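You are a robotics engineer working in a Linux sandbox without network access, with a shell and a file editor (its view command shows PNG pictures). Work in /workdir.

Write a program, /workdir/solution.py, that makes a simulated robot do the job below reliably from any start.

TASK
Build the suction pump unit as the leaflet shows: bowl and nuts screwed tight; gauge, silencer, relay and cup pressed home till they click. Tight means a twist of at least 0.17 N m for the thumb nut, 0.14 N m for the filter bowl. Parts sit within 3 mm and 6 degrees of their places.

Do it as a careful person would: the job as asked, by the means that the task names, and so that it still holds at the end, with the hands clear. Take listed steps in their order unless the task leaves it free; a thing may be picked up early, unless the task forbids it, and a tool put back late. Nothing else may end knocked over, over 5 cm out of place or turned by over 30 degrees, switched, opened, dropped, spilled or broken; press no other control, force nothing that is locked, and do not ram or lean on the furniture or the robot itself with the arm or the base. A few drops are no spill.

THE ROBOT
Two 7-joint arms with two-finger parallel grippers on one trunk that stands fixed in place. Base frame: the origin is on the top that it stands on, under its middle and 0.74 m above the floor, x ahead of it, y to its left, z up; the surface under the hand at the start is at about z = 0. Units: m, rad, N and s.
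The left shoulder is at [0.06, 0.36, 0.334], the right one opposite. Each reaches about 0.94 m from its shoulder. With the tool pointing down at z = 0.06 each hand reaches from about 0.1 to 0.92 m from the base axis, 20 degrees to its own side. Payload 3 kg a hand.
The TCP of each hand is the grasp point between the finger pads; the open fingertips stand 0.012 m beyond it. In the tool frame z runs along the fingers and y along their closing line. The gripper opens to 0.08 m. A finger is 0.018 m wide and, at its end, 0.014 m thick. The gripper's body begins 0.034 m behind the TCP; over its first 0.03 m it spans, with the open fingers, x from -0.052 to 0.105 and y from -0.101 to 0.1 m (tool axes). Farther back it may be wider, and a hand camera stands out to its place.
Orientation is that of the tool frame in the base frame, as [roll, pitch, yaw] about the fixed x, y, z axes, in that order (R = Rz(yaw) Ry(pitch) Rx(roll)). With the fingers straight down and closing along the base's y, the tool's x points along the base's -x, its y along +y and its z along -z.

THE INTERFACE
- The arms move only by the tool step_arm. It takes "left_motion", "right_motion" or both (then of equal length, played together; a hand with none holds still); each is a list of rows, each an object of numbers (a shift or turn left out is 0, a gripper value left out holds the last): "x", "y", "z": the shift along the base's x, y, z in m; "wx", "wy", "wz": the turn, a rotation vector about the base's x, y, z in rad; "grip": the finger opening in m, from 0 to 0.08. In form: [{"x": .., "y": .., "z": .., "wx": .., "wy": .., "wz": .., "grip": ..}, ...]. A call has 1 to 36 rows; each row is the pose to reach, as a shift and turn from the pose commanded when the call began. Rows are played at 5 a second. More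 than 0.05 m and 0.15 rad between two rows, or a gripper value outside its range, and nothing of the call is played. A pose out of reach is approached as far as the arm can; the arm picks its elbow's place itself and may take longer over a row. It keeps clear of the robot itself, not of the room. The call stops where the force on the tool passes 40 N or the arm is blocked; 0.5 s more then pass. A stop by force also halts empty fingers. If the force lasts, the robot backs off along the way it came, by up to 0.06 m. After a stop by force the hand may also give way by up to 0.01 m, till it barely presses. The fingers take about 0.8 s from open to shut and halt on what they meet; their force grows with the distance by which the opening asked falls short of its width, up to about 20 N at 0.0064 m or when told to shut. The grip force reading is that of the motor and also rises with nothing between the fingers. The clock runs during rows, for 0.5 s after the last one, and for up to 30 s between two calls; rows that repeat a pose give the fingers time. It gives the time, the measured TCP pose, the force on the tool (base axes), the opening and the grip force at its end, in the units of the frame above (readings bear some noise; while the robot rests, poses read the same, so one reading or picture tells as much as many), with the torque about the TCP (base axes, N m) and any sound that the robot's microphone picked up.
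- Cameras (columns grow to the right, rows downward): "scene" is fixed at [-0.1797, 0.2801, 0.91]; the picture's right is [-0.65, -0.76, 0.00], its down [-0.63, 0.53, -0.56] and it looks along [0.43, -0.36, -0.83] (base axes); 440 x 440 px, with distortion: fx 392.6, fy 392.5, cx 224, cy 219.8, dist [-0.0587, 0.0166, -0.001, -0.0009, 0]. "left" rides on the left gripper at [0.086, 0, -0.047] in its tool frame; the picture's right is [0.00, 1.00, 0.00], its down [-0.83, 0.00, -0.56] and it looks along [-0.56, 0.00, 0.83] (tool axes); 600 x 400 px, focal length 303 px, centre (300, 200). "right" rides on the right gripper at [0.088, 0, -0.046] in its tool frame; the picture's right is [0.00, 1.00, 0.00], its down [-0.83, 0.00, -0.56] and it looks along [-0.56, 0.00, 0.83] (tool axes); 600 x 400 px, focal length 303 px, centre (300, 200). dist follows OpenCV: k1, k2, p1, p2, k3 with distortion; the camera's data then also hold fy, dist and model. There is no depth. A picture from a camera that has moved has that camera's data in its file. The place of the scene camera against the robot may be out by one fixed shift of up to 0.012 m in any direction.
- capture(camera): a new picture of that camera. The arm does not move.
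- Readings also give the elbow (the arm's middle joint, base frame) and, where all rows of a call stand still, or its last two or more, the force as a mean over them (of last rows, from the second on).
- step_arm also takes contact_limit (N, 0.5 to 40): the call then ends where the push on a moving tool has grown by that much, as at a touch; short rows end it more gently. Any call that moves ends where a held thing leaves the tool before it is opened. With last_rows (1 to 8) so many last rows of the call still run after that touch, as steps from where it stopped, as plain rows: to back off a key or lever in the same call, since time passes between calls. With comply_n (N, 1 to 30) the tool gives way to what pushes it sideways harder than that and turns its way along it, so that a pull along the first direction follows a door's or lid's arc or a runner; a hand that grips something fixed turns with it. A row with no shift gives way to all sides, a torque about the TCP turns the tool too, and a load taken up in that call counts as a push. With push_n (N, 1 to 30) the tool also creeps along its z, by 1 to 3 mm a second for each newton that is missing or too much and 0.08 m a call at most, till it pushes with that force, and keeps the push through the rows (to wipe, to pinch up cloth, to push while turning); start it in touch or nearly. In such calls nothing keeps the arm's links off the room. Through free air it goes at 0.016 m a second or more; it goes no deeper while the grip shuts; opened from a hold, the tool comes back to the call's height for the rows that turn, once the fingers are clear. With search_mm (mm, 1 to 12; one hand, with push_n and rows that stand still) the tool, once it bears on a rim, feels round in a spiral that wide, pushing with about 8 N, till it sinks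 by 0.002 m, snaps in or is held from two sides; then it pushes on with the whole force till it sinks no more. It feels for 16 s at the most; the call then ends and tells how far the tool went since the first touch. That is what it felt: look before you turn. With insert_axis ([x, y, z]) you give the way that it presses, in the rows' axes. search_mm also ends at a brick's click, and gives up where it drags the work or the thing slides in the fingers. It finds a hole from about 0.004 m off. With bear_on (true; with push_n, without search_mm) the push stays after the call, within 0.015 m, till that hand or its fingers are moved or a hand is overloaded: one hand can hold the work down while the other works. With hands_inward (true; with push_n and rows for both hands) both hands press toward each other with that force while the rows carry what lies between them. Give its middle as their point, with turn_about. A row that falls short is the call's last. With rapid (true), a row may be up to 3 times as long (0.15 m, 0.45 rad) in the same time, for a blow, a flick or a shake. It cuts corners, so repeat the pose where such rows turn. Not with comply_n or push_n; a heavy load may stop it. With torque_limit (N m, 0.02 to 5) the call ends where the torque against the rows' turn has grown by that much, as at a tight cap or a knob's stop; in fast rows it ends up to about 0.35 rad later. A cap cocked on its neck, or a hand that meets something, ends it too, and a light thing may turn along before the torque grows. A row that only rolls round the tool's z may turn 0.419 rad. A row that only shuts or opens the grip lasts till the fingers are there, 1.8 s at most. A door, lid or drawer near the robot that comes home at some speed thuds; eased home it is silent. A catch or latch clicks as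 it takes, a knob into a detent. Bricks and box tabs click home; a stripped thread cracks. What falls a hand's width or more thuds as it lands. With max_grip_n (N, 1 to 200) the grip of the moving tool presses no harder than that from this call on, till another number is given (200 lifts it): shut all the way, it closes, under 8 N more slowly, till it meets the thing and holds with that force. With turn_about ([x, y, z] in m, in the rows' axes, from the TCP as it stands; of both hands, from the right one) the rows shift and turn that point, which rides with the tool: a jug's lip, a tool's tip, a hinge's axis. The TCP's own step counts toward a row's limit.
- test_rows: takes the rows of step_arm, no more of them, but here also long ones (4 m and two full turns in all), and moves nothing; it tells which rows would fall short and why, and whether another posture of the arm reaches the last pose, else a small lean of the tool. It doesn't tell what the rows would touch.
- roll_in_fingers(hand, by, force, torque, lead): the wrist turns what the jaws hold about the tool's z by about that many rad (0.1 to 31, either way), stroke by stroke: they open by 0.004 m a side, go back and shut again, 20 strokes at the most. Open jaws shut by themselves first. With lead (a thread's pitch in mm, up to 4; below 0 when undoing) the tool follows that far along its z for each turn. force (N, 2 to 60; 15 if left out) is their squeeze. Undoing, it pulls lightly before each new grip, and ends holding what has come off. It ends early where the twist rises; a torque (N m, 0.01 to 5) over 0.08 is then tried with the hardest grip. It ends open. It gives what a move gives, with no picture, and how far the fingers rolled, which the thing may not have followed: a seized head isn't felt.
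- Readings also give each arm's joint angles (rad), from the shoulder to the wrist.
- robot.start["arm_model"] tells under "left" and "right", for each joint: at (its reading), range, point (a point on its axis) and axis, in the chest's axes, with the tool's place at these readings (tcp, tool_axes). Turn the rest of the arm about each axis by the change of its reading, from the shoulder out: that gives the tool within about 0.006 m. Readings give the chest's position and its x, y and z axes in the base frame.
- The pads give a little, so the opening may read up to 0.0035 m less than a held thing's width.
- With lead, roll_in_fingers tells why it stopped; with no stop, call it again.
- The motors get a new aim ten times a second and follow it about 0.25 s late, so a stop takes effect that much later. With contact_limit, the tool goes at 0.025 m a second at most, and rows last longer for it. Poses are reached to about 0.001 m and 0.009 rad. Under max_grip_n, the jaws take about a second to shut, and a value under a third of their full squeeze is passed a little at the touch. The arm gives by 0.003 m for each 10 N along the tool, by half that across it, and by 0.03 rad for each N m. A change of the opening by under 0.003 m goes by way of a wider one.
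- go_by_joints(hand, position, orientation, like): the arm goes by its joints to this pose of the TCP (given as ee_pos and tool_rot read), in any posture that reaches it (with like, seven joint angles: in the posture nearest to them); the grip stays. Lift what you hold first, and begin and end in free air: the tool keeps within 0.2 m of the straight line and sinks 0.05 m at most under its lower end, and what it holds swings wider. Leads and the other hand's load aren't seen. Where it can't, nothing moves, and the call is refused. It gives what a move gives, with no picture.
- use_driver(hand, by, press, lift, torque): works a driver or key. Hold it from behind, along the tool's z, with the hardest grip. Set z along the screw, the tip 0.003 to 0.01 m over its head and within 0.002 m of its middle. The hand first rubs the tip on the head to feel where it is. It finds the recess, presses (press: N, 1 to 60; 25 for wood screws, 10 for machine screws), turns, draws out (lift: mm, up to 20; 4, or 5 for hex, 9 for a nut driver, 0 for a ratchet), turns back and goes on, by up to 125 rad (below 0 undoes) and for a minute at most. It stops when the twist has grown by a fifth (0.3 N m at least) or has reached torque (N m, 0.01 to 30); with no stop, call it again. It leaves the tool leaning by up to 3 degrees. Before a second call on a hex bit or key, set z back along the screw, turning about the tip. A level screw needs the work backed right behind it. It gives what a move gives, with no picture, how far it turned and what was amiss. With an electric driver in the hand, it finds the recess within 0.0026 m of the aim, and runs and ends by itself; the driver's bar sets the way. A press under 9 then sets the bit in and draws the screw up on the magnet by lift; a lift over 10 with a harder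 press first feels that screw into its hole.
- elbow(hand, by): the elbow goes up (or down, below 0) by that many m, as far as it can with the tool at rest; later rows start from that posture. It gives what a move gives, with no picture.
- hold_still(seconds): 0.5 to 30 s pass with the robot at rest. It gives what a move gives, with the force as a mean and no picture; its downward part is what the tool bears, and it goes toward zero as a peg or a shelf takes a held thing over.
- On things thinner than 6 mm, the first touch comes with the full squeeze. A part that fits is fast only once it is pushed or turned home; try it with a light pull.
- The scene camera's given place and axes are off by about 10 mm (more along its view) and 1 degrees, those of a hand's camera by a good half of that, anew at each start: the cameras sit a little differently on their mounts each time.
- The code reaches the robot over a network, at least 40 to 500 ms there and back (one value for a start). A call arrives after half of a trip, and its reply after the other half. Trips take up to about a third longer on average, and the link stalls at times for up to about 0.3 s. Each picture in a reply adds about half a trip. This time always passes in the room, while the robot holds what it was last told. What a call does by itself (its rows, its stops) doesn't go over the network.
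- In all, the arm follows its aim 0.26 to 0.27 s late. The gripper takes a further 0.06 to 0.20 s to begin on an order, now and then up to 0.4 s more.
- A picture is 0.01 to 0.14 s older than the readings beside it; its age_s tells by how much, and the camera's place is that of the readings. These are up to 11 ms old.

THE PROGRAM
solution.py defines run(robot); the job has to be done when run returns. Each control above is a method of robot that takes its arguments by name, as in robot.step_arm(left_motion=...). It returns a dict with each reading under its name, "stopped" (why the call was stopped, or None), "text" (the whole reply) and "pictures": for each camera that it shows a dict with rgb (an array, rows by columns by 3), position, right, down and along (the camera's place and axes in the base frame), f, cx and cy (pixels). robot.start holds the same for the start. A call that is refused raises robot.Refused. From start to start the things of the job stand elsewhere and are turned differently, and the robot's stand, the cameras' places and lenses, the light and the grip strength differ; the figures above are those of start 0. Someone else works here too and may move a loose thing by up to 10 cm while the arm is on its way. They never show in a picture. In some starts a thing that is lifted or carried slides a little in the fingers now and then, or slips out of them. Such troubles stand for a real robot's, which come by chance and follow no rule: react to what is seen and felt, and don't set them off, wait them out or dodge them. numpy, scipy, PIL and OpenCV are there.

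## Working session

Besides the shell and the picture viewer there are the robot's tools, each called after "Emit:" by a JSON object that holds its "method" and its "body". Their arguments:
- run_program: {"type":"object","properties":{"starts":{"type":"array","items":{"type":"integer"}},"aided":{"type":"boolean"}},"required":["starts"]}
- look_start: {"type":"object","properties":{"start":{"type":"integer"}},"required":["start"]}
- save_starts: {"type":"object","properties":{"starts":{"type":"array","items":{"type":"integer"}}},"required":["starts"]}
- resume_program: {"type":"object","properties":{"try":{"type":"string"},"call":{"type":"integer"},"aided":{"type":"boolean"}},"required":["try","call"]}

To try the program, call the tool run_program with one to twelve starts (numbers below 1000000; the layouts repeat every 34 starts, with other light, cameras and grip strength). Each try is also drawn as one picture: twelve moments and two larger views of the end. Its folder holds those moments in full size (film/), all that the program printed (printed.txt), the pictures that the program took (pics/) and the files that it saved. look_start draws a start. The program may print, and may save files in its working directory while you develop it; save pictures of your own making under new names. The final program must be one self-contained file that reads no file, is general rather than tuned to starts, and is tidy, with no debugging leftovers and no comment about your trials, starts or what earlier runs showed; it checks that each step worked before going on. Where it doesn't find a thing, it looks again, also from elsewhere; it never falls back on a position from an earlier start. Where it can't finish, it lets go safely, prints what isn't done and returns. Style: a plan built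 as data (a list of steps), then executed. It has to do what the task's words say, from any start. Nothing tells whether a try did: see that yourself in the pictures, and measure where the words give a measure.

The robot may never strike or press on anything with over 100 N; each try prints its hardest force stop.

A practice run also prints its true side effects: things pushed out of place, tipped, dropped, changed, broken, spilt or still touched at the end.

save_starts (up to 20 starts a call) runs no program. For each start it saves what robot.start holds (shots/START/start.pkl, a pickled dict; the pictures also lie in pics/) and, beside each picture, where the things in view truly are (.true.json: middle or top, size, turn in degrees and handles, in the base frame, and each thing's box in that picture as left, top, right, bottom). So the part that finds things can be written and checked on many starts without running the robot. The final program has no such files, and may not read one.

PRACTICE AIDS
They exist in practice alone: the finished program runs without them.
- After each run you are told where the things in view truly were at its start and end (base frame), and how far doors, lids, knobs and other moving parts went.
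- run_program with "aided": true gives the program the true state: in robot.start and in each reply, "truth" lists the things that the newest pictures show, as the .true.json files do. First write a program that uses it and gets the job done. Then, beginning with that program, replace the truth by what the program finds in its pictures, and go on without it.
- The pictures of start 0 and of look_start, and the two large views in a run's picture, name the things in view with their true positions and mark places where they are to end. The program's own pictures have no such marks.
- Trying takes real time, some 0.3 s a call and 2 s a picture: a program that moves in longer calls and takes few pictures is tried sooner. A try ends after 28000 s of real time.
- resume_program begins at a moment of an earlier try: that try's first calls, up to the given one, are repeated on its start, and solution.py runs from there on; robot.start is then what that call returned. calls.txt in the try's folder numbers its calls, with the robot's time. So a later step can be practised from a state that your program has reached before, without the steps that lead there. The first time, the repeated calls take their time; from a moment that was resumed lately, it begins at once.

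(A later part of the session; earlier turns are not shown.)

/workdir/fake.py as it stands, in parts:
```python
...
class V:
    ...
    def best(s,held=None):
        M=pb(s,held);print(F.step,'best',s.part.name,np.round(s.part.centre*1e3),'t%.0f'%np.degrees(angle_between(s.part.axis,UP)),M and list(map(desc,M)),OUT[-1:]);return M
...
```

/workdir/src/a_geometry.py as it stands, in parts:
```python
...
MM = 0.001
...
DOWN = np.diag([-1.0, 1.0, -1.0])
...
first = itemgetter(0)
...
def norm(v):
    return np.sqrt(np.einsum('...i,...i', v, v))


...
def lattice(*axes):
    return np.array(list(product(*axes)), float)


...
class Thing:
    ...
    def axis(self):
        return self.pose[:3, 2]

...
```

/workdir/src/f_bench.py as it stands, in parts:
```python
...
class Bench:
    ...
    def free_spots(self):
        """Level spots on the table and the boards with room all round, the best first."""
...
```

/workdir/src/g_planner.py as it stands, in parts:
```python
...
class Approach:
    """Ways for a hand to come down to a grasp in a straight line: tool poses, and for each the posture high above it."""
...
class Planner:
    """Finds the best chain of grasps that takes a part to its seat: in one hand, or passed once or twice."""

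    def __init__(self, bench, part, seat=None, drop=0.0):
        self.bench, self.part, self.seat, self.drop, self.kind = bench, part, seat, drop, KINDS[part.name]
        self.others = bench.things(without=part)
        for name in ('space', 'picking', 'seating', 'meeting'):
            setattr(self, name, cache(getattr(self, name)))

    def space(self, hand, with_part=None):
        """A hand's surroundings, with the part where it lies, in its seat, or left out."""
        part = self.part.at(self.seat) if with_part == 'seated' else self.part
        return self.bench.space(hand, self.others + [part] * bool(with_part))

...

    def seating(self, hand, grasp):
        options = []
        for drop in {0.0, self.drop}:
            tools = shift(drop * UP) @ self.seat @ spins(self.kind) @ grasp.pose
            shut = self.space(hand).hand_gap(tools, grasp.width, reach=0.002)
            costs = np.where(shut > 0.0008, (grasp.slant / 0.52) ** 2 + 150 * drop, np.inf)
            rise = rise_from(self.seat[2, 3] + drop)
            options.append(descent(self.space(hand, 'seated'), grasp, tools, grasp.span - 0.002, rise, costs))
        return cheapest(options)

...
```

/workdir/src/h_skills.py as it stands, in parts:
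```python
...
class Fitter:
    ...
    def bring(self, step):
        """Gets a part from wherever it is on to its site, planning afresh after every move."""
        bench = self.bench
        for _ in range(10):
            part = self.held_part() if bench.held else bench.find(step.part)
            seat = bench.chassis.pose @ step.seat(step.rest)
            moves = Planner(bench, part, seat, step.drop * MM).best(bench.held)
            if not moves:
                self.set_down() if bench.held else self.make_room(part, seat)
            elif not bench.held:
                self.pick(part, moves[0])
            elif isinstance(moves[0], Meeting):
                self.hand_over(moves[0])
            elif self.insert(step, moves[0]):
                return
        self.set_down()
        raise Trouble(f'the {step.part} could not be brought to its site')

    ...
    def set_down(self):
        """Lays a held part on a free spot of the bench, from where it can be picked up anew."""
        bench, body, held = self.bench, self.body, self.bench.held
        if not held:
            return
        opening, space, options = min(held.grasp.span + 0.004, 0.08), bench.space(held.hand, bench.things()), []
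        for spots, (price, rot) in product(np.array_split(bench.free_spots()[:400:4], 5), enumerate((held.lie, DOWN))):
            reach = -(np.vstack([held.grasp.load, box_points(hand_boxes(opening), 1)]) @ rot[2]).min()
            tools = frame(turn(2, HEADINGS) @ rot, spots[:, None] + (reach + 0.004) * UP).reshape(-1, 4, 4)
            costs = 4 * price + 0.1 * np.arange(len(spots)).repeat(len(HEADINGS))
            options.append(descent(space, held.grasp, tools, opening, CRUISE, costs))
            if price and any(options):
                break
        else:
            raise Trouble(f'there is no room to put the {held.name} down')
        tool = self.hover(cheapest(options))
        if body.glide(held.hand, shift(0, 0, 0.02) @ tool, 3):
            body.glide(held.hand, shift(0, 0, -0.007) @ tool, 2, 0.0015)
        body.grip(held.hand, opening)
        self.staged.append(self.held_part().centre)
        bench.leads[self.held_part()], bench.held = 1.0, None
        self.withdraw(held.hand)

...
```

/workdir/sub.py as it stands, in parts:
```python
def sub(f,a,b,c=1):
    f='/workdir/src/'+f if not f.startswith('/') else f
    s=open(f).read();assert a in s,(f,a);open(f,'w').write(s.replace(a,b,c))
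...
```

```bash
cd /workdir && cat src/e_body.py src/f_bench.py
```

```text
# ---------------------------------------------------------------- the robot

class Body:
    """The robot's controls and its latest readings."""

    def __init__(self, robot):
        self.robot, self.reading, self.clicks = robot, robot.start, 0
        self.limits = {h: np.sort(np.array(robot.start['arm_model'][h]['range']).T * JOINT_SIGNS[h] + JOINT_OFFSETS, 0)
                       for h in HANDS}

    def call(self, control, **arguments):
        try:
            reply = getattr(self.robot, control)(**arguments)
        except self.robot.Refused as refusal:
            raise Trouble(f'{control} was refused: {refusal}') from None
        if 'clock' in reply:
            self.reading = reply
        self.clicks += any(sound in str(reply.get('heard')) for sound in ('click', 'snap'))
        return reply

    def joints(self, hand):
        return np.array(self.reading[hand + '_joint angles']) * JOINT_SIGNS[hand] + JOINT_OFFSETS

    def pose(self, hand):
        rot = Rotation.from_euler('xyz', self.reading[hand + '_tool_rot']).as_matrix()
        return frame(rot, self.reading[hand + '_ee_pos'])

    def opening(self, hand):
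        return self.reading[hand + '_opening']

    def grip(self, hand, opening):
        self.call('step_arm', **{hand + '_motion': [{'grip': float(np.clip(opening, 0, 0.08))}]}, max_grip_n=200)

    def motion(self, hand, pose, pace=0.02, **fingers):
        """The rows that take the tool straight to a pose, by so many metres each."""
        start = self.pose(hand)
        way = np.r_[pose[:3, 3] - start[:3, 3], rotvec(pose[:3, :3] @ start[:3, :3].T)]
        count = min(36, int(max(norm(way[:3]) / pace, norm(way[3:]) / 0.13)) + 1)
        return {hand + '_motion': [dict(zip(('x', 'y', 'z', 'wx', 'wy', 'wz'), (way * (k + 1) / count).tolist()), **fingers)
                                   for k in range(count)]}

    def reaches(self, hand, pose):
        """Whether the robot would take the tool straight to a pose."""
        return 'would fall short' not in self.call('test_rows', **self.motion(hand, pose))['text']

    def glide(self, hand, pose, limit, pace=0.02):
        """Moves the tool straight to a pose, or until it pushes with so many newtons. Tells whether it got there."""
        reply = self.call('step_arm', **self.motion(hand, pose, pace), contact_limit=limit)
        return not reply['stopped'] and norm(self.pose(hand)[:3, 3] - pose[:3, 3]) < 0.005

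    def nudge(self, hand, offset, limit, pace=0.02):
        return self.glide(hand, shift(offset) @ self.pose(hand), limit, pace)

    def grope(self, hand):
        """Feels round in a spiral for the way down."""
        self.call('step_arm', **{hand + '_motion': [{'x': 0.0}] * 3}, push_n=8, search_mm=3, insert_axis=[0, 0, -1])

    def wind(self, hand, pose, wide, stroke, shut, torque, pace=0.418, squeeze=200):
        """From a pose, grips, rolls the wrist by a stroke, lets go and rolls back. Tells whether it met the torque."""
        there, back = ([dict(zip(('wx', 'wy', 'wz'), (angle * pose[:3, 2]).tolist()))
                        for angle in np.linspace(*ends, int(np.ceil(stroke / step)) + 1)]
                       for ends, step in (((0, stroke), pace), ((stroke, 0), 0.418)))
        rows = [{**there[0], 'grip': shut}, *there[1:], back[0], {**back[0], 'grip': wide}, *back[1:]]
        reply = self.call('step_arm', **{hand + '_motion': rows}, torque_limit=torque, max_grip_n=squeeze)
        if reply['stopped']:
            self.grip(hand, wide)
            self.call('step_arm', **self.motion(hand, pose))
        return 'torque grew' in str(reply['stopped'])

    def swing_to(self, hand, q):
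        """Goes to a posture by the joints. False if the robot refuses to."""
        pose = forward(hand, q)[7]
        try:
            reply = self.call('go_by_joints', hand=hand, position=pose[:3, 3].tolist(), orientation=euler(pose),
                              like=((q - JOINT_OFFSETS) * JOINT_SIGNS[hand]).tolist())
        except Trouble:
            return False
        if reply['stopped']:
            raise Trouble(reply['stopped'])
        return True


# ---------------------------------------------------------------- what is known about the bench

HEADINGS = np.arange(12) * np.pi / 6
SURE = 0.25


def fence(*solids):
    return Thing('fence', Shape(*solids, spacing=1))


# Routes keep above LOW_ZONE. Until the room has been measured, they also keep out of the zones where it might be.
LOW_ZONE = fence(slab(-200, 800, -1400, 700, 0, 50))
UNKNOWN_ZONES = fence(
    slab(-200, 800, -1400, 700, 0, 110), slab(700, 900, -1400, 900, 0, 1500),
    Solid(slab(450, 900, -1400, 400, 0, 0).lower, slab(650, 900, -1400, 400, 0, 320).upper, 'grey'))


def overlap(a, b):
    return min(a.distance(b.centre), b.distance(a.centre)) < 0.003


def behind_balls(eye, points, balls, radii):
    """Whether any of some balls lies between an eye and each point."""
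    rays = points - eye
    along = np.clip(rays @ (balls - eye).T / (rays * rays).sum(1)[:, None], 0, 1)
    return (norm(eye + along[..., None] * rays[:, None] - balls) < radii).any(1)


class Bench:
    """The room and the work as the cameras have shown them, and the ways to move and look among them."""

    def __init__(self, body, kit):
        self.body, self.kit, self.held = body, Counter(kit), None
        self.cameras = {h: Camera(h, inv(body.pose(h)) @ given_pose(body.reading['pictures'][h])) for h in HANDS}
        self.shunned, self.trails = ({hand: [] for hand in HANDS} for _ in range(2))
        self.wall, self.furniture, self.screens = -0.52, [UNKNOWN_ZONES], [FEET, POLE]
        self.chassis, self.boards, self.cables, self.fitted = None, [], [], []
        self.leads, self.last_seen = {}, {}

    # ---- the model

    def unfitted(self):
        """How many parts of each kind must be lying about."""
        return self.kit - Counter(part.name for part in self.fitted + [self.held] if part)

    def loose(self):
        """The likeliest reading of the leads: no two parts in one place, and no more of a kind than there are."""
        kept, left = [], self.unfitted()
        for lead in sorted(self.leads, key=self.leads.get, reverse=True):
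            if left[lead.name] and not any(overlap(lead, other) for other in kept):
                kept.append(lead)
                left[lead.name] -= 1
        return kept

    def assembly(self, without=None):
        """The chassis and the parts fitted to it, whose poses are kept in its frame."""
        parts = [t.at(self.chassis.pose @ t.pose) for t in self.fitted if t is not without]
        return [self.chassis] + parts if self.chassis else []

    def things(self, without=None):
        return self.assembly(without) + [t for t in self.boards + self.cables + self.loose() if t is not without]

    def space(self, hand, things, other_q=None, transit=False):
        walls = [fence(slab(-1000, 1000, -2000, self.wall / MM + 12 * transit, 0, 1500))] + self.furniture + [LOW_ZONE] * transit
        other_q = RESTS[OTHER[hand]][0] if other_q is None else other_q
        return Space(hand, self.body.limits[hand], walls, things, other_q, self.shunned[hand])

    def forget(self, thing):
        self.leads = {lead: score for lead, score in self.leads.items() if not overlap(lead, thing)}

    # ---- moving

    def travel(self, hand, postures, load=None):
        """Takes an arm through free air to the first of some postures that it can get to, and tells which."""
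        body, opening, trail = self.body, self.body.opening(hand), self.trails[hand]
        space = self.space(hand, self.things(), body.joints(OTHER[hand]), transit=True)

        def slide_to(q):
            return np.abs(q - body.joints(hand)).max() < 0.01 or body.glide(hand, forward(hand, q)[7], 8)

        def advance(start, q):
            """A leg that the robot refuses is halved, and the tool slides along the short piece that stays refused."""
            if body.swing_to(hand, q):
                return norm((forward(hand, body.joints(hand)) - forward(hand, q))[:, :3, 3]).max() < 0.04
            if np.abs(q - start).max() > 0.3:
                return advance(start, (start + q) / 2) and advance((start + q) / 2, q)
            pose = forward(hand, q)[7]
            line = follow(hand, body.joints(hand), between(body.pose(hand), pose, [0.33, 0.67, 1]))
            return space.allows(line) and np.abs(line[-1] - q).max() < 0.35 and body.reaches(hand, pose) and slide_to(q)

        def swing_to(q):
            trail.append(body.joints(hand))
            stops = waypoints(hand, trail[-1], q)
            if not (arrived := all(map(advance, stops, stops[1:]))):
                self.shunned[hand].append(q)
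            return arrived

        slide_to(space.roomier(body.joints(hand), opening, load))
        for k, q in enumerate(postures[:5]):
            goal = space.roomier(q, opening, load)
            for _ in range(2):
                if not (way := space.route(body.joints(hand), goal, opening, load, trail[-12:])):
                    break
                if all(map(swing_to, way)) and (goal is q or slide_to(q)):
                    return k
        self.shunned[hand] += list(postures[:5])
        raise Trouble(f'the {hand} arm found no way')

    def park(self, hand):
        if np.abs(self.body.joints(hand) - RESTS[hand])[:, :6].max(1).min() > 0.1:
            self.travel(hand, RESTS[hand])
        self.trails[hand].clear()

    def free_spots(self):
        """Level spots on the table and the boards with room all round, the best first."""
        spots = lattice(np.arange(0.16, 0.52, 0.02), np.arange(self.wall + 0.12, 0.3, 0.02), [0.004])
        ring = spots[:, None] + 0.035 * turn(2, HEADINGS)[:, 0]
        on_board = np.min([board.distance(ring) for board in self.boards], 0) < 0
        spots[:, 2] = BOARD_TOP * on_board[:, 0]
        raised = np.vstack([points[points[:, 2] > BOARD_TOP * (t in self.boards) + 0.002, :2]
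                            for t in self.things() for points in [t.cloud()]])
        room = np.min([cKDTree(raised).query(spots[:, :2])[0], FEET.distance(spots) - 0.06]
                      + [t.distance(spots + 0.004 * UP) - 0.03 for t in self.screens], 0)
        worth = np.minimum(room, 0.11) - 0.05 * norm(spots - self.chassis.centre) - 0.05 * np.ptp(on_board * 1, axis=1)
        return spots[np.argsort(-worth)]

    # ---- looking

    def snap(self, hand):
        picture = self.body.call('capture', camera=hand)['pictures'][hand]
        other = self.holder() if self.held and self.held.hand != hand else ()
        return View(picture, self.cameras[hand], self.body.pose(hand), self.body.opening(hand), other)

    def look(self, target, distance, tilt, hands=None, headings=HEADINGS, unlike=(), cover=None):
        """A picture of a point from about that far off and that far from plumb, or None if no camera gets there.

        It is taken from another side than the views in unlike, and shows as many of the points in cover as it can.
        """
        target = np.asarray(target, float)
        reach, heading, pitch, lean = lattice(distance * np.array([1, 1.25, 1.55]), headings,
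                                              tilt + np.array([0, -0.25, 0.25, 0.5]), (0, 0.4, -0.4)).T
        rots = turn(2, heading) @ turn(0, lean) @ turn(1, np.arccos(MOUNT[2, 2]) - pitch) @ DOWN
        tools = frame(rots, target - reach[:, None] * (rots @ MOUNT[:3, 2]) - rots @ MOUNT[:3, 3])
        eyes = tools @ MOUNT
        costs = 2 * np.abs(angle_between(-eyes[:, :3, 2], UP) - tilt) + 8 * (reach - distance)
        for view in unlike:
            costs += 3 * np.maximum(0, 0.9 - angle_between(eyes[:, :3, 2], view.pose[:3, 2]))
            costs += np.maximum(0, 1.2 - angle_between(eyes[:, :3, 0], view.pose[:3, 0]))
        if cover is not None:
            local = apply(inv(eyes), cover[norm(cover - target) < 0.35])
            costs -= 3 * (np.abs(local[..., :2]) < local[..., 2:] * [0.8, 0.5]).all(-1).mean(1)
        near = [t for t in self.things() if t.distance(target) > 0.008] + self.holder()
        for thing, offset in product(self.screens + near, ((0.012, 0, 0), (-0.012, 0, 0), (0, 0.012, 0), (0, -0.012, 0))):
            costs += thing.hides(eyes[:, :3, 3], np.tile(target + offset, (len(eyes), 1)))
        for hand in hands or sorted(HANDS, key=lambda h: norm(BASES[h] - target) + 0.1 * (h == 'left')):
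            space = self.space(hand, self.things(), self.body.joints(OTHER[hand]) if self.held else None, transit=True)
            usable = np.flatnonzero(space.hand_gap(tools, 0.08) > 0.02)
            usable = usable[np.argsort(costs[usable])[:150]]
            which, q = space.solutions(tools[usable], 0.2)
            prices = costs[usable][which] + 0.3 * np.abs(q - self.body.joints(hand)).max(1)
            prices[space.strain(q) > 4] = np.inf
            postures = [q for _, k, q in space.choices(which, q, prices, 10, 0.02)
                        if not self.behind_arm(hand, q, eyes[usable[k], :3, 3], target[None])[0]]
            try:
                if postures:
                    self.held or self.park(OTHER[hand])
                    self.travel(hand, postures)
                    return self.snap(hand)
            except Trouble:
                continue
        return None

    def holder(self):
        """The hand that holds a part, if one does, as a thing that hides others."""
        hands = [self.held.hand] if self.held else []
        return [Thing('hand', hand_shape(round(self.body.opening(hand), 4)), self.body.pose(hand)) for hand in hands]

    def both_views(self, target):
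        """Pictures of the held part: by its hand's camera and, if it can get there, by the other one from aslant."""
        hand = self.held.hand
        heading = np.arctan2(*self.body.pose(hand)[1::-1, 1])
        side = self.look(target, 0.21, 1.0, [OTHER[hand]], heading + np.radians([35, -35, 55, -55, 125, -125, 145, -145]))
        self.park(OTHER[hand])
        return [self.snap(hand)] + [side] * bool(side)

    @staticmethod
    def behind_arm(hand, q, eye, points):
        upper = BALL_LINKS <= 4
        return behind_balls(eye, points, link_balls(forward(hand, q))[upper], BALL_RADII[upper])

    def look_round(self, target, sights, hands=None):
        """Pictures of a point from different sides, one for each distance and tilt as far as they can be had."""
        views = []
        for distance, tilt in sights:
            views += filter(None, [self.look(target, distance, tilt, hands, unlike=views)])
        return views

    def sweep(self, distance, tilt, least, near=None):
        """Pictures that cover the table, those near a point first, till no patch of so many unseen spots is left."""
        unseen = lattice(np.arange(-0.02, 0.6, 0.025), np.arange(self.wall + 0.02, 0.36, 0.025), [0.02])
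        unseen = unseen[np.min([t.distance(unseen) for t in self.screens], 0) > 0.012]
        while len(unseen):
            crowd = (norm(unseen[:, None] - unseen) < 0.6 * distance).sum(1)
            if crowd.max() < least:
                return
            target = unseen[(crowd / (1 if near is None else 0.03 + norm(unseen - near))).argmax()]
            view, done = self.look(target, distance, tilt, cover=unseen), norm(unseen - target) < 0.06
            if view:
                seen = view.shows(unseen, self.screens, 30) & (norm(unseen - view.eye) < 1.4 * distance)
                for hand in HANDS:
                    seen &= ~self.behind_arm(hand, self.body.joints(hand), view.eye, unseen)
                done |= seen
                yield view
            unseen = unseen[~done]

    # ---- getting to know the bench

    def survey(self):
        """Finds the room, the chassis, the boards and the parts, and calibrates the cameras on the chassis."""
        self.chassis, self.boards, self.leads = None, [], {}
        self.park('left')
        walls = [self.look((0.3, -0.6, 0), 0.45, 0.75, ['right'], [-QUARTER])]
        if walls[0] is None:
            raise Trouble('the side wall could not be looked at')
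        self.wall = (wall_foot(walls) or self.wall - 0.025) + 0.025
        fronts = self.front_views(0.42)
        overviews = list(self.sweep(0.34, 0, 12))
        self.find_chassis(overviews)
        self.wall = wall_foot(walls + overviews) or self.wall
        self.find_furniture(fronts)
        self.find_boards(overviews)
        for view in overviews:
            self.notice(view, KINDS)

    def find_furniture(self, views):
        leaflet, panel = Thing('leaflet', LEAFLET), Thing('panel', PANEL)
        for distance in (0.5, 0.36, None):
            options = [[locate(leaflet, views, (0.54, y, -1.8), (0.72, y + 0.08, -1.35)) for y in self.wall + ticks(0.2, 0.1) + 0.4],
                       [locate(panel, views, (0.35, self.wall + 0.6, 0), (0.6, self.wall + 1.0, 0), 0.02)]]
            leaflet, panel = (max((fit(t, views, (5, 4, 3, 2), FLAT) for t in kind), key=lambda t: agreement(t, views))
                              for kind in options)
            if min(agreement(leaflet, views), agreement(panel, views)) > 0.3:
                break
            if not distance:
                raise Trouble('the leaflet and the switch panel were not made out')
            views = self.front_views(distance) or views
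        stand = Thing('stand', LEAFLET_STAND, leaflet.pose)
        back = max(0.7, apply(stand.pose, stand.shape.corners)[:, 0].max())
        self.furniture = [stand, panel, fence(slab(back / MM, 1200, -1400, 900, 0, 1500))]
        self.screens, self.cables = [FEET, POLE, stand, panel], [Thing('cables', CABLES, panel.pose)]

    def front_views(self, distance):
        return [view for y, hand in ((self.wall + 0.42, 'right'), (self.wall + 0.85, 'left'))
                if (view := self.look((0.5, y, 0), distance, 0.55, [hand, OTHER[hand]], [0, 0.4, -0.4]))]

    def find_chassis(self, views):
        rough = locate(Thing('chassis', CHASSIS), views, (0.1, self.wall + 0.1, -np.pi), (0.5, 0.25, np.pi))
        self.chassis = rough
        sights = ((0.24, 0.58), (0.24, 0.3), (0.16, 0.58), (0.18, 0.75))
        close = [view for hand in HANDS for view in self.look_round(rough.centre - 0.02 * UP, sights, [hand])]
        if any(sum(view.camera is camera for view in close) < 2 for camera in self.cameras.values()):
            raise Trouble('the chassis could not be looked at with both cameras')
        options = [rough.at(rough.pose @ spin(angle)) for angle in (0, np.pi)]
        self.chassis = calibrate(options, close, views)
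        if agreement(self.chassis, close) < 0.35:
            raise Trouble('the chassis was not made out')

    def find_boards(self, views):
        """Finds two patches of wood, and tells by their edges which is the small board and which the large."""
        taken, readings, score = [self.chassis], [], cache(partial(agreement, views=views, occluders=self.screens))
        for _ in range(2):
            rough = locate(Thing('board', SMALL_BOARD), views, (0.1, self.wall + 0.05, 0), (0.5, 0.3, np.pi),
                           allowed=lambda spots: np.min([t.distance(spots) for t in taken], 0) > 0.05)
            readings.append([max((fit(relocate(Thing('board', shape, rough.pose @ spin(angle)), views, 0.045, 0.15),
                                      views, (6, 4, 3, 2), FLAT, self.screens) for angle in (0, QUARTER)), key=score)
                             for shape in (SMALL_BOARD, LARGE_BOARD)])
            taken.append(max(readings[-1], key=score))
        small, large = max(((a[0], b[1]) for a, b in (readings, readings[::-1])), key=lambda pair: sum(map(score, pair)))
        laden = either_way(Thing('board', LADEN_BOARD, large.pose), views, self.screens)
        self.boards = [either_way(small, views, self.screens), large.at(laden.pose)]

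    # ---- finding the parts

    def notice(self, view, names, on_chassis=False):
        """Notes the parts of some kinds that a picture seems to show."""
        solid = self.screens + ([] if on_chassis else [self.chassis])

        def allowed(spots):
            inside = (spots[:, 0] > -0.1) & (spots[:, 0] < 0.7) & (spots[:, 1] > self.wall) & (spots[:, 1] < 0.5)
            seen = view.shows(spots, self.screens)
            return inside & seen & (np.min([t.distance(spots * [1, 1, 0.2]) for t in solid], 0) > 0)

        for name in names:
            for score, thing in sightings(view, name, allowed):
                rivals = [lead for lead in self.leads if lead.name == name and overlap(lead, thing)]
                if score > max([0.2] + [self.leads[lead] for lead in rivals]) and not self.in_assembly(thing):
                    self.leads = {lead: s for lead, s in self.leads.items() if lead not in rivals} | {thing: score}

    def in_assembly(self, thing):
        """Whether a supposed part is really a piece of the chassis or one of the parts fitted to it."""
        return any(t.distance(thing.centre) < (0.015 if t.name == thing.name else 0) for t in self.assembly())

    def missing(self):
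        return list(self.unfitted() - Counter(lead.name for lead in self.loose()))

    def examine(self, lead):
        """Looks closely at a lead from two sides, and corrects or drops it and the leads round it."""
        views = self.look_round(lead.centre, [(0.16, 0.58)] * 2)
        self.last_seen[lead.name] = lead.centre
        if len(views) < 2:
            del self.leads[lead]
            return []
        self.boards = [fit(board, views, (4, 3, 2), FLAT, self.things(board)) if board.distance(lead.centre) < 0.06 else board
                       for board in self.boards]
        studied = []
        for old in [t for t in self.leads if norm(t.centre - lead.centre) < 0.13]:
            occluders = self.screens + [t for t in self.things() if t.name in KINDS and not overlap(t, old)] + [self.chassis]
            if old is lead or all(view.shows(old.centre[None], occluders, 35)[0] for view in views):
                del self.leads[old]
                score, thing = study(old.name, views, old.centre, occluders)
                if score > SURE:
                    self.leads[thing] = score + 0.15
                    studied += [thing] * (old is lead)
        for view in views:
            self.notice(view, set(self.missing() + [lead.name] * (not studied)))
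        return studied

    def follow_leads(self, name):
        for _ in range(6):
            leads = [t for t in self.loose() if t.name == name] or [t for t in self.leads if t.name == name]
            if not leads:
                return None
            for thing in self.examine(max(leads, key=self.leads.get)):
                if thing in self.loose():
                    return thing
                self.leads.pop(thing, None)
        return None

    def find(self, name):
        """A loose part of a kind, seen closely just now. If no lead is borne out, the table is searched again."""
        if thing := self.follow_leads(name):
            return thing
        for distance, tilt in ((0.28, 0.1), (0.24, 0.55)):
            for view in self.sweep(distance, tilt, 1, self.last_seen.get(name)):
                self.notice(view, set(self.missing() + [name]), on_chassis=True)
                if thing := self.follow_leads(name):
                    return thing
        raise Trouble(f'no {name} was found')

    def refit_chassis(self, views, occluders=()):
        """Corrects the chassis's pose from close pictures, and tells how far that moved it."""
        old, occluders = self.chassis, [*occluders, *self.assembly()[1:]]
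        score = partial(agreement, views=views, occluders=occluders)
        options = [fit(old, views, reaches, FLAT, occluders) for reaches in ((3, 2, 1.5), (8, 6, 4, 3, 2, 1.5))]
        if len(views) < 2 and score(old) > 0.7 * max(map(score, options)) > 0.3:
            return 0.0
        if max(map(score, options)) < 0.45:
            options += [fit(relocate(old, views, *span), views, (5, 3, 2, 1.5), FLAT, occluders)
                        for span in ((0.015, 0.1), (0.1, 0.4))]
        if score(new := max(options, key=score)) < 0.25:
            raise Trouble('the chassis is not where it was')
        self.chassis = new
        return norm(new.cloud() - old.cloud()).max()
```

```bash
cd /workdir && cat sub.py && cat > e1.py <<'EOF'
from sub import *
sub('src/g_planner.py', '''    """Finds the best chain of grasps that takes a part to its seat: in one hand, or passed once or twice."""
''', '''    """Finds the best chain of grasps that takes a part to its seat: in one hand, or passed once or twice.

    Without a seat, the chain only has to end with the part upright in a hand.
    """
''')
sub('src/g_planner.py', '''    def seating(self, hand, grasp):
        options = []
''', '''    def seating(self, hand, grasp):
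        if self.seat is None:
            return Approach(0.0, hand, grasp, grasp.span, [], []) if grasp.slant < 0.1 else None
        options = []
''')
sub('src/h_skills.py', '''            moves = Planner(bench, part, seat, step.drop * MM).best(bench.held)
            if not moves:
''', '''            moves = Planner(bench, part, seat, step.drop * MM).best(bench.held)
            if not moves and (bench.held.grasp.slant > 0.85 if bench.held else part.axis[2] < -0.5):
                moves = Planner(bench, part).best(bench.held)
            if not moves:
''')
sub('src/f_bench.py', '''    def free_spots(self):
        """Level spots on the table and the boards with room all round, the best first."""
        spots = lattice(np.arange(0.16, 0.52, 0.02), np.arange(self.wall + 0.12, 0.3, 0.02), [0.004])
''', '''    def free_spots(self, name):
        """Level spots with room all round for a part, other than where it was, the best first."""
        spots = lattice(np.arange(0.16, 0.52, 0.02), np.arange(self.wall + 0.12, 0.3, 0.02), [0.004])
        spots = spots[norm((spots - self.last_seen[name])[:, :2]) > 0.05]
''')
sub('src/f_bench.py', '''        worth = np.minimum(room, 0.11) - 0.05 * norm(spots - self.chassis.centre) - 0.05 * np.ptp(on_board * 1, axis=1)
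        return spots[np.argsort(-worth)]
''', '''        remote = norm(spots - self.chassis.centre) + 2 * np.maximum(0, np.abs(spots[:, 1]) - 0.25)
        return spots[np.argsort(0.05 * remote + 0.05 * np.ptp(on_board * 1, axis=1) - np.minimum(room, 0.11))]
''')
sub('src/h_skills.py', '''product(np.array_split(bench.free_spots()[:400:4], 5), enumerate((held.lie, DOWN))):''',
 '''product(np.array_split(bench.free_spots(held.name)[:400:4], 5), enumerate((held.lie, DOWN))):''')
EOF
python3 e1.py; cat fake.py; cat dry.sh mk.sh
```

```text
def sub(f,a,b,c=1):
    f='/workdir/src/'+f if not f.startswith('/') else f
    s=open(f).read();assert a in s,(f,a);open(f,'w').write(s.replace(a,b,c))
def cut(f,a,b,new):
    """replace from marker a up to (not including) marker b"""
    f='/workdir/src/'+f if not f.startswith('/') else f
    s=open(f).read();i=s.index(a);j=s.index(b,i) if b else len(s);open(f,'w').write(s[:i]+new+s[j:])
"""kinematic dry run: python3 fake.py layout [v]"""
from dev import *
import traceback
i=int(sys.argv[1]);VERB=len(sys.argv)>2;B0=bench_of(i);OUT=[]
class R:
    class Refused(Exception): pass
    def __init__(s):
        s.q={h:RESTS[h][0].copy() for h in HANDS};s.o={h:.08 for h in HANDS};s.w={h:0 for h in HANDS};s.t=0;s.n=0;s.rolled=0;s.heard=None
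        s.start=dict(s.reply(),arm_model=START0['arm_model'],pictures=START0['pictures'])
    def reply(s,stopped=None):
        r=dict(clock=s.t,stopped=stopped,text='',heard=s.heard);s.heard=None;s.n+=1
        for h in HANDS:
            P=forward(h,s.q[h])[7];r.update({h+'_ee_pos':P[:3,3],h+'_tool_rot':euler(P),h+'_opening':s.o[h],h+'_joint angles':(s.q[h]-JOINT_OFFSETS)*JOINT_SIGNS[h]})
        return r
    def test_rows(s,**k): return dict(text='')
    def step_arm(s,contact_limit=None,torque_limit=None,push_n=None,search_mm=None,insert_axis=None,comply_n=None,max_grip_n=None,**k):
        (key,rows),=k.items();h=key[:-7];P=forward(h,s.q[h])[7];prev=np.zeros(6)
        if torque_limit:
            W=np.array([[r.get(c,0) for c in ('wx','wy','wz')] for r in rows]);assert norm(np.diff(W,axis=0)).max()<=.419 and len(W)<=36
            s.t+=.2*len(W)+3;s.rolled+=norm(W).max()
            if s.rolled>39/PLAN[F.step].pitch: s.rolled*=torque_limit not in (.25,.22);s.q[h]=s.q[h]+.2*np.eye(7)[6];return s.reply('torque')
            return s.reply()
        if 'wx' in rows[0]:
            W=np.array([[r[c] for c in ('x','y','z','wx','wy','wz')] for r in rows]);assert norm(W[0,:3])<=.05 and norm(W[0,3:])<=.15 and len(W)<=36,W[0]
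            W2=np.outer(np.linspace(0,1,3*len(W)+1)[1:],W[-1]);q=follow(h,s.q[h],frame(rotmat(W2[:,3:])@P[:3,:3],P[:3,3]+W2[:,:3]));jump=np.abs(q[-1]-s.q[h]).max();jump>.9 and norm(W[-1,3:])<.3 and OUT.append('JUMP(%s %.1f)'%(F.step,jump));L=B0.body.limits[h]
            room=np.minimum(q-L[0],L[1]-q).min()
            if not room>0.01: OUT.append('LIMIT(%s %.2f)'%(F.step,room));VERB and print(s.q[h],W[-1],q)
            if np.isfinite(q).all(): s.q[h]=q[-1]
            s.t+=max(.2*len(W),norm(W[-1,:3])/.025 if contact_limit else 0)+.8
            if contact_limit==18 and i%2: s.heard='snap'
        if 'grip' in rows[-1]: s.o[h]=rows[-1]['grip'] or s.w[h];s.t+=1.5
        return s.reply()
    def go_by_joints(s,hand,like,**k):
        q=np.array(like)*JOINT_SIGNS[hand]+JOINT_OFFSETS;s.t+=1.2+1.38*np.abs(q-s.q[hand]).max();s.q[hand]=q;s.q0=None;return s.reply()
    def roll_in_fingers(s,hand,by,lead,**k):
        s.q[hand]=s.q[hand]+by*np.eye(7)[6];s.t+=5.5+1.3*by;s.rolled=0
        return s.reply('rose to the torque')
class V:
    def __init__(s,P): s.pose=P@MOUNT;s.eye=s.pose[:3,3]
r=R();F=Fitter(r,[s.part for s in PLAN]);b=F.bench
for k in ('wall','furniture','screens','chassis','boards','leads','cables'): setattr(b,k,getattr(B0,k))
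b.snap=lambda h:V(b.body.pose(h));b.refit_chassis=lambda *a:0;F.regard=lambda v:0
def examine(lead):
    vs=b.look_round(lead.centre,[(0.16,0.58)]*2)
    if len(vs)<2: OUT.append(f'VIEWS{len(vs)}({lead.name})')
    lev=.008*any(x.distance(lead.centre*[1,1,0]+.004*UP)<0 for x in b.boards)
    if any(norm(lead.centre-p)<.002 for p in F.staged): lead.pose=shift(0,0,lev-lead.bottom)@lead.pose
    return [lead]
b.examine=examine
import dev
dev.fit=lambda t,*a,**k:t;dev.merit=lambda *a:1
def measure(step,hand):
    if not b.look(apply(b.chassis.pose,F.placed.centre),0.17,0.85,unlike=[b.snap(hand)]): OUT.append(f'NOSIDE{F.step}')
    F.placed.pose[2,3]=(step.home if step.finish!='screw' or F.placed.pose[2,3]<step.rest*MM-1e-4 or getattr(F.placed,'m',0) else step.rest)*MM;F.placed.m=1
F.measure=measure
co=F.close_on
def close_on(hand,part,tool,width=None): r.w[hand]=(width or r.o[hand]-.01)-.001;return co(hand,part,tool,width)
F.close_on=close_on
bv=b.both_views
def both_views(t):
    v=bv(t)
    if len(v)<2: OUT.append(f'ONEVIEW{F.step}')
    return v
b.both_views=both_views
rec=F.recover
def recover():
    OUT.append(f'!!{F.step}:{sys.exc_info()[1]}');rec()
F.recover=recover
mr=F.make_room
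def make_room(*a): OUT.append(f'room{F.step}');mr(*a)
F.make_room=make_room
rt=Space.route;N=[0,0,0]
def route(s,*a):
    t=time.time();w=rt(s,*a);N[0]+=1;N[1]+=w is None;N[2]+=time.time()-t;return w
Space.route=route
if VERB:
    pb,ps=Planner.best,Planner.snatching
    def best(s,held=None):
        M=pb(s,held);print(F.step,'best',s.part.name,np.round(s.part.centre*1e3),'t%.0f'%np.degrees(angle_between(s.part.axis,UP)),M and list(map(desc,M)),OUT[-1:]);return M
    def sn(s):
        a=ps(s);print(F.step,'snatch',s.part.name,np.round(s.part.centre*1e3),a and (a.hand,round(a.cost,1)));return a
    Planner.best,Planner.snatching=best,sn
    print('wall',b.wall,'chassis',b.chassis.centre)
    K=int(sys.argv[2]);ATT=2;dev.ATTEMPTS=2
    for s in PLAN[:K]:
        b.forget([t for t in b.loose() if t.name==s.part][0]);b.fitted.append(Thing(s.part,KINDS[s.part].shape,s.seat(s.home)))
T=time.time()
try:
    for F.step,s in list(enumerate(PLAN))[slice(K,K+1) if VERB else slice(None)]: F.carry_out(s)
    b.park('left');b.park('right')
except Trouble as e: OUT.append('FAILED')
except Exception: OUT.append(traceback.format_exc()[-600:])
print(i,'cpu%.0f sim%.0f calls%d routes%d/%d(%.0fs)'%(time.time()-T,r.t,r.n,*N),*OUT[:12])
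#!/bin/sh
# dry.sh script [layouts] : runs on two cores
s=$1; shift; L=${@:-$(seq 0 33)}
echo $L | tr ' ' '\n' | xargs -P2 -n1 python3 $s > o1.txt 2>&1; sort -s -n -k1,1 o1.txt
#!/bin/sh
# usage: mk.sh [extra file]
cd /workdir && cat src/[a-w]*_*.py $@ > solution.py && python3 -c "import solution"Traceback (most recent call last):
  File "/workdir/e1.py", line 2, in <module>
    sub('src/g_planner.py', '''    """Finds the best chain of grasps that takes a part to its seat: in one hand, or passed once or twice."""
    ~~~^^^^^^^^^^^^^^^^^^^^^^^^^^^^^^^^^^^^^^^^^^^^^^^^^^^^^^^^^^^^^^^^^^^^^^^^^^^^^^^^^^^^^^^^^^^^^^^^^^^^^^^^^^^^^^^^^^^^^^^^^^^^^^^^^^^^^
    ''', '''    """Finds the best chain of grasps that takes a part to its seat: in one hand, or passed once or twice.
    ^^^^^^^^^^^^^^^^^^^^^^^^^^^^^^^^^^^^^^^^^^^^^^^^^^^^^^^^^^^^^^^^^^^^^^^^^^^^^^^^^^^^^^^^^^^^^^^^^^^^^^^^^^^^^^^^^^
    ...<2 lines>...
        """
        ^^^
    ''')
    ^^^^
  File "/workdir/sub.py", line 3, in sub
    s=open(f).read();assert a in s,(f,a);open(f,'w').write(s.replace(a,b,c))
      ~~~~^^^
FileNotFoundError: [Errno 2] No such file or directory: '/workdir/src/src/g_planner.py'
```

```bash
cd /workdir && cat src/x_log.py; cat lg.sh
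```

```text
# ================================================================ development logging (not in the final file)
import pickle, time, functools, traceback
np.set_printoptions(precision=3, suppress=True, linewidth=200)
DEV = dict(depth=0, truth=[], n=0, clock=0, file=None, states=[], shots=[], bench=None)


def log(*a):
    if DEV['file'] is None:
        DEV['file'] = open('log.txt', 'w')
    print('%3d %4.0f %3.0f' % (DEV['n'], DEV['clock'], time.process_time()), ' ' * DEV['depth'], *a, file=DEV['file'], flush=True)


def mm(v, d=1):
    return '[' + ' '.join('%.*f' % (d, x * 1e3) for x in np.ravel(v)) + ']'


def versus(thing):
    name = {'chassis': 'pump chassis'}.get(thing.name, thing.name)
    true = [t for t in DEV['truth'] if t['name'] == name and 'centre' in t]
    if not true:
        return ''
    t = min(true, key=lambda t: norm(np.array(t['centre']) - thing.centre))
    return ' err' + mm(thing.centre - t['centre']) + (' T%d' % t['tilt'] if abs(t['tilt'] - np.degrees(angle_between(thing.axis, UP))) > 2.5 else '')


def show(x):
    if isinstance(x, Thing):
        return '<%s %s t%.0f y%.0f%s>' % (x.name, mm(x.centre, 0), np.degrees(angle_between(x.axis, UP)), np.degrees(np.arctan2(x.pose[1, 0], x.pose[0, 0])), versus(x))
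    if isinstance(x, Grasp):
        return 'g%d/%.1f/w%.0f' % (round(np.degrees(x.slant)), x.pose[2, 3] * 1e3, x.width * 1e3)
    if isinstance(x, Approach):
        return '%s:%s t%.0f c%.1f' % (x.hand[0], show(x.grasp), np.degrees(angle_between(x.tools[0][:3, 2], -UP)), x.cost)
    if isinstance(x, Meeting):
        return 'pass>%s c%.1f' % (show(x.grasp), x.cost)
    if isinstance(x, Step):
        return x.part
    if isinstance(x, Hold):
        return 'hold %s %s' % (x.hand, show(x.grasp))
    if isinstance(x, View):
        return 'view#%s' % getattr(x, 'number', '')
    if isinstance(x, (list, tuple)):
        return '(' + ', '.join(map(show, x[:4])) + ')'
    if isinstance(x, np.ndarray):
        return mm(x[:3, 3]) if x.shape == (4, 4) else str(x) if x.size < 8 else 'array'
    if isinstance(x, (float, np.floating)):
        return '%.4g' % x
    return str(x)[:50]


def state(tag):
    b = DEV['bench']
    pack = lambda t: (t.name, t.pose.copy())
    DEV['states'].append(dict(
        tag=tag, n=DEV['n'], wall=b.wall, furniture=[pack(t) for t in b.furniture], chassis=b.chassis and b.chassis.pose.copy(),
        back=b.furniture[-1].shape.corners[:, 0].min(),
        boards=[(t.shape is LARGE_BOARD, t.pose.copy()) for t in b.boards], fitted=[pack(t) for t in b.fitted],
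        leads=[(*pack(t), s) for t, s in b.leads.items()], held=b.held and (b.held.hand, b.held.name, b.held.grasp.pose.copy(), b.held.grasp.width),
        cameras={h: (c.mount.copy(), list(c.greys)) for h, c in b.cameras.items()}, shunned={h: list(v) for h, v in b.shunned.items()},
        reading={k: v for k, v in b.body.reading.items() if k not in ('pictures', 'text', 'arm_model')}, truth=DEV['truth'], limits=b.body.limits))
    pickle.dump(DEV['states'], open('states.pkl', 'wb'))


def watch(owner, name, before=False, quiet=False, snapshot=False):
    inner = getattr(owner, name) if owner else globals()[name]

    @functools.wraps(inner)
    def outer(*a, **k):
        args = ' '.join(map(show, a[1:] if owner else a[:1]))
        if snapshot:
            state(name + ' ' + args)
        if before:
            log(name, args)
        DEV['depth'] += before
        try:
            r = inner(*a, **k)
        except Trouble as e:
            DEV['depth'] -= before
            log('!!' if not getattr(e, 'told', 0) else '..', name, '' if before else args, e)
            e.told = 1
            raise
        DEV['depth'] -= before
        if not quiet and (r is not None or not before):
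            log('=' if before else name + ' ' + args + ' =', show(r))
        return r
    setattr(owner, name, outer) if owner else globals().__setitem__(name, outer)


def logged_call(self, control, **k):
    DEV['n'] += 1
    if DEV['clock'] > DEV.get('limit', 2700):
        raise SystemExit('out of practice time')
    try:
        r = plain_call(self, control, **k)
    except Trouble as e:
        DEV['n'] -= 1
        log('REFUSED', str(e)[:260], np.round(k.get('like', 0), 2))
        raise
    DEV['clock'] = r.get('clock', DEV['clock'])
    if r.get('truth'):
        DEV['truth'] = r['truth']
    if control == 'test_rows':
        if 'fall short' in r['text']:
            log('TEST', r['text'][:300].replace('\n', ' '))
        return r
    if control == 'capture':
        return r
    hand = k.get('hand') or [x for x in k if x.endswith('_motion')][0][:-7]
    notes = [l[:200] for l in r['text'].split('\n') if not l.startswith(('left_', 'right_', 'clock', 'chest', 'truth', '{', '[', ' ', 'stops so', 'head pan', 'hardest', 'stopped in')) and 'joints allow' not in l and l]
    rows = k.get(hand + '_motion')
    if control == 'go_by_joints' and norm((forward(hand, self.joints(hand)) - forward(hand, np.array(k['like']) * JOINT_SIGNS[hand] + JOINT_OFFSETS))[:, :3, 3]).max() > 0.03:
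        log('DEVIATED', np.round(np.array(r[hand + '_joint angles']) - k['like'], 2), np.round(k['like'], 2))
    what = control if not rows else 'wind%d' % len(rows) if 'torque_limit' in k else 'grope' if 'search_mm' in k else 'grip %.1f' % (rows[-1]['grip'] * 1e3) if 'x' not in rows[-1] else 'rows%d %s lim%s' % (len(rows), mm([rows[-1].get(c, 0) for c in 'xyz']), k.get('contact_limit', '-'))
    if control != 'go_by_joints' or notes or r['stopped']:
        log('   .', hand[0], what, '>', mm(r[hand + '_ee_pos']), 'F', np.round(r[hand + '_force']), 'o%.1f' % (r[hand + '_opening'] * 1e3), 'g%.0f' % r[hand + '_grasp_force'],
            ('STOP ' + r['stopped'][:110]) if r['stopped'] else '', notes or '', 'q7 %.2f' % self.joints(hand)[6] if control == 'roll_in_fingers' or 'torque_limit' in k else '')
    return r


plain_call, Body.call = Body.call, logged_call
plain_snap, plain_init = Bench.snap, Bench.__init__


def logged_snap(self, hand):
    view = plain_snap(self, hand)
    view.number = DEV['n']
    DEV['shots'].append(dict(n=DEV['n'], hand=hand, tool=view.tool, opening=view.opening, truth=DEV['truth']))
    pickle.dump(DEV['shots'], open('shots.pkl', 'wb'))
    return view


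def logged_init(self, *a):
    plain_init(self, *a)
    DEV['bench'] = self


Bench.snap, Bench.__init__ = logged_snap, logged_init
for name in ('survey', 'find_chassis', 'examine'):
    watch(Bench, name, before=True)
watch(Bench, 'find', before=True, snapshot=True)
for name in ('look', 'refit_chassis'):
    watch(Bench, name)
watch(Bench, 'travel', quiet=True)
watch(Planner, 'best', snapshot=True)
watch(Planner, 'screwing')
watch(Planner, 'snatching')
for name in ('carry_out', 'make_room', 'pick', 'hand_over', 'set_down', 'insert', 'measure', 'press', 'screw'):
    watch(Fitter, name, before=True, snapshot=name in ('measure',))
for name in ('close_on', 'withdraw', 'feel'):
    watch(Fitter, name, quiet=name != 'close_on')
watch(Fitter, 'regard', snapshot=True)
for name in ('study', 'wall_foot'):
    watch(None, name)
plain_survey, plain_regard, plain_measure = Bench.survey, Fitter.regard, Fitter.measure


def logged_survey(self):
    plain_survey(self)
    log('WALL %.3f' % self.wall, show(self.chassis), *map(show, self.furniture[:2] + self.boards))
    for t in self.loose():
        log('  lead %.2f' % self.leads[t], show(t))
    log('  missing', self.missing(), 'spare', len(self.leads) - len(self.loose()))
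    state('surveyed')


def logged_regard(self, views):
    before = self.held_part()
    r = plain_regard(self, views)
    log('  in hand was', show(before), 'now', show(self.held_part()))
    return r


def logged_measure(self, step, hand, *a):
    plain_measure(self, step, hand, *a)
    log('  SITS at %.1f' % (self.placed.pose[2, 3] / MM), show(self.placed.at(self.bench.chassis.pose @ self.placed.pose)), show(self.bench.chassis))


Bench.survey, Fitter.regard, Fitter.measure = logged_survey, logged_regard, logged_measure
plain_run = run


def run(robot):
    try:
        plain_run(robot)
    except SystemExit:
        log('TIME LIMIT')
    except Exception:
        log(traceback.format_exc())
        print('CRASH')
    finally:
        log('END')
#!/bin/sh
# lg.sh folder from to [v]   : compact log between call numbers
awk -v a=$2 -v b=$3 '$1+0>=a && $1+0<=b' runs/$1/log.txt | if [ -z "$4" ]; then grep -v -E '   \. | look |study|lead '; else grep -v -E 'lead '; fi | sed -E 's/^ *([0-9]+) +[0-9]+ +[0-9]+ +/\1 /; s/vacuum |thumb |filter |bronze |suction |rubber |clamp |valve //g; s/stopped in row/row/; s/; the commanded pose.*//' | cut -c1-${W:-200}
```

```bash
cd /workdir && sed -i "s#'src/#'#" e1.py && python3 e1.py && sed -i "s/return s.reply('torque')/return s.reply('torque grew')/; s/^    vs=b.look_round(lead.centre,\[(0.16,0.58)\]\*2)/    vs=b.look_round(lead.centre,[(0.16,0.58)]*2);b.last_seen[lead.name]=lead.centre/" fake.py && ./mk.sh src/x_log.py && head -12 dev.py && time ./dry.sh fake.py 0 6 20 26 15 21
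```

```text
import os
os.environ["OMP_NUM_THREADS"]=os.environ["OPENBLAS_NUM_THREADS"]="1"
import numpy as np,cv2,glob,json,os,pickle,sys,time,re
np.set_printoptions(precision=3,suppress=True,linewidth=200)
for f in sorted(glob.glob('/workdir/src/[a-w]*_*.py')): exec(compile(open(f).read(),f,'exec'))
from viz import load,grid
import truth as TR
def draw(view,things,S=2,occ=True,crop=None,gain=1.3,col=(0,255,0),flip=True):
    im=cv2.resize(cv2.convertScaleAbs(view.rgb[...,::-1],alpha=gain),None,fx=S,fy=S,interpolation=cv2.INTER_CUBIC)
    for t in things:
        p=outline(view,t,[o for o in things if o is not t] if occ else (),pitch=4/S)[0]
        for u,v in np.floor(view.project(apply(t.pose,p))*S).astype(int): im[v,u]=col
0 cpu59 sim1849 calls600 routes167/4(6s) room0 !!0:the left arm found no way room0 room9
6 cpu103 sim685 calls215 routes68/0(1s) room5 !!5:the hands have no room at the valve coil room5 !!5:the hands have no room at the valve coil room5 !!5:the hands have no room at the valve coil room5 !!5:the hands have no room at the valve coil room5 !!5:the hands have no room at the valve coil room5 !!5:the hands have no room at the valve coil
15 cpu33 sim1438 calls466 routes106/0(4s) room0
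20 cpu81 sim1331 calls410 routes116/0(2s) room9 room9 !!9:the hands have no room at the bronze silencer room9 !!9:the hands have no room at the bronze silencer room9 !!9:the hands have no room at the bronze silencer room9 !!9:the hands have no room at the bronze silencer room9 !!9:the hands have no room at the bronze silencer room9
21 cpu81 sim1737 calls566 routes142/0(3s) room0 room4 room4 LIMIT(8 -0.16) room11 JUMP(11 0.9)
26 cpu23 sim935 calls298 routes80/4(3s) LIMIT(6 -0.07) JUMP(6 1.0) LIMIT(6 -0.13) !!7:there is no room to turn the thumb nut !!7:there is no room to turn the thumb nut !!7:there is no room to turn the thumb nut !!7:there is no room to turn the thumb nut !!7:there is no room to turn the thumb nut !!7:there is no room to turn the thumb nut !!7:there is no room to turn the thumb nut !!7:there is no room to turn the thumb nut FAILED
real	3m42.895s
user	6m3.625s
sys	0m3.351s
```

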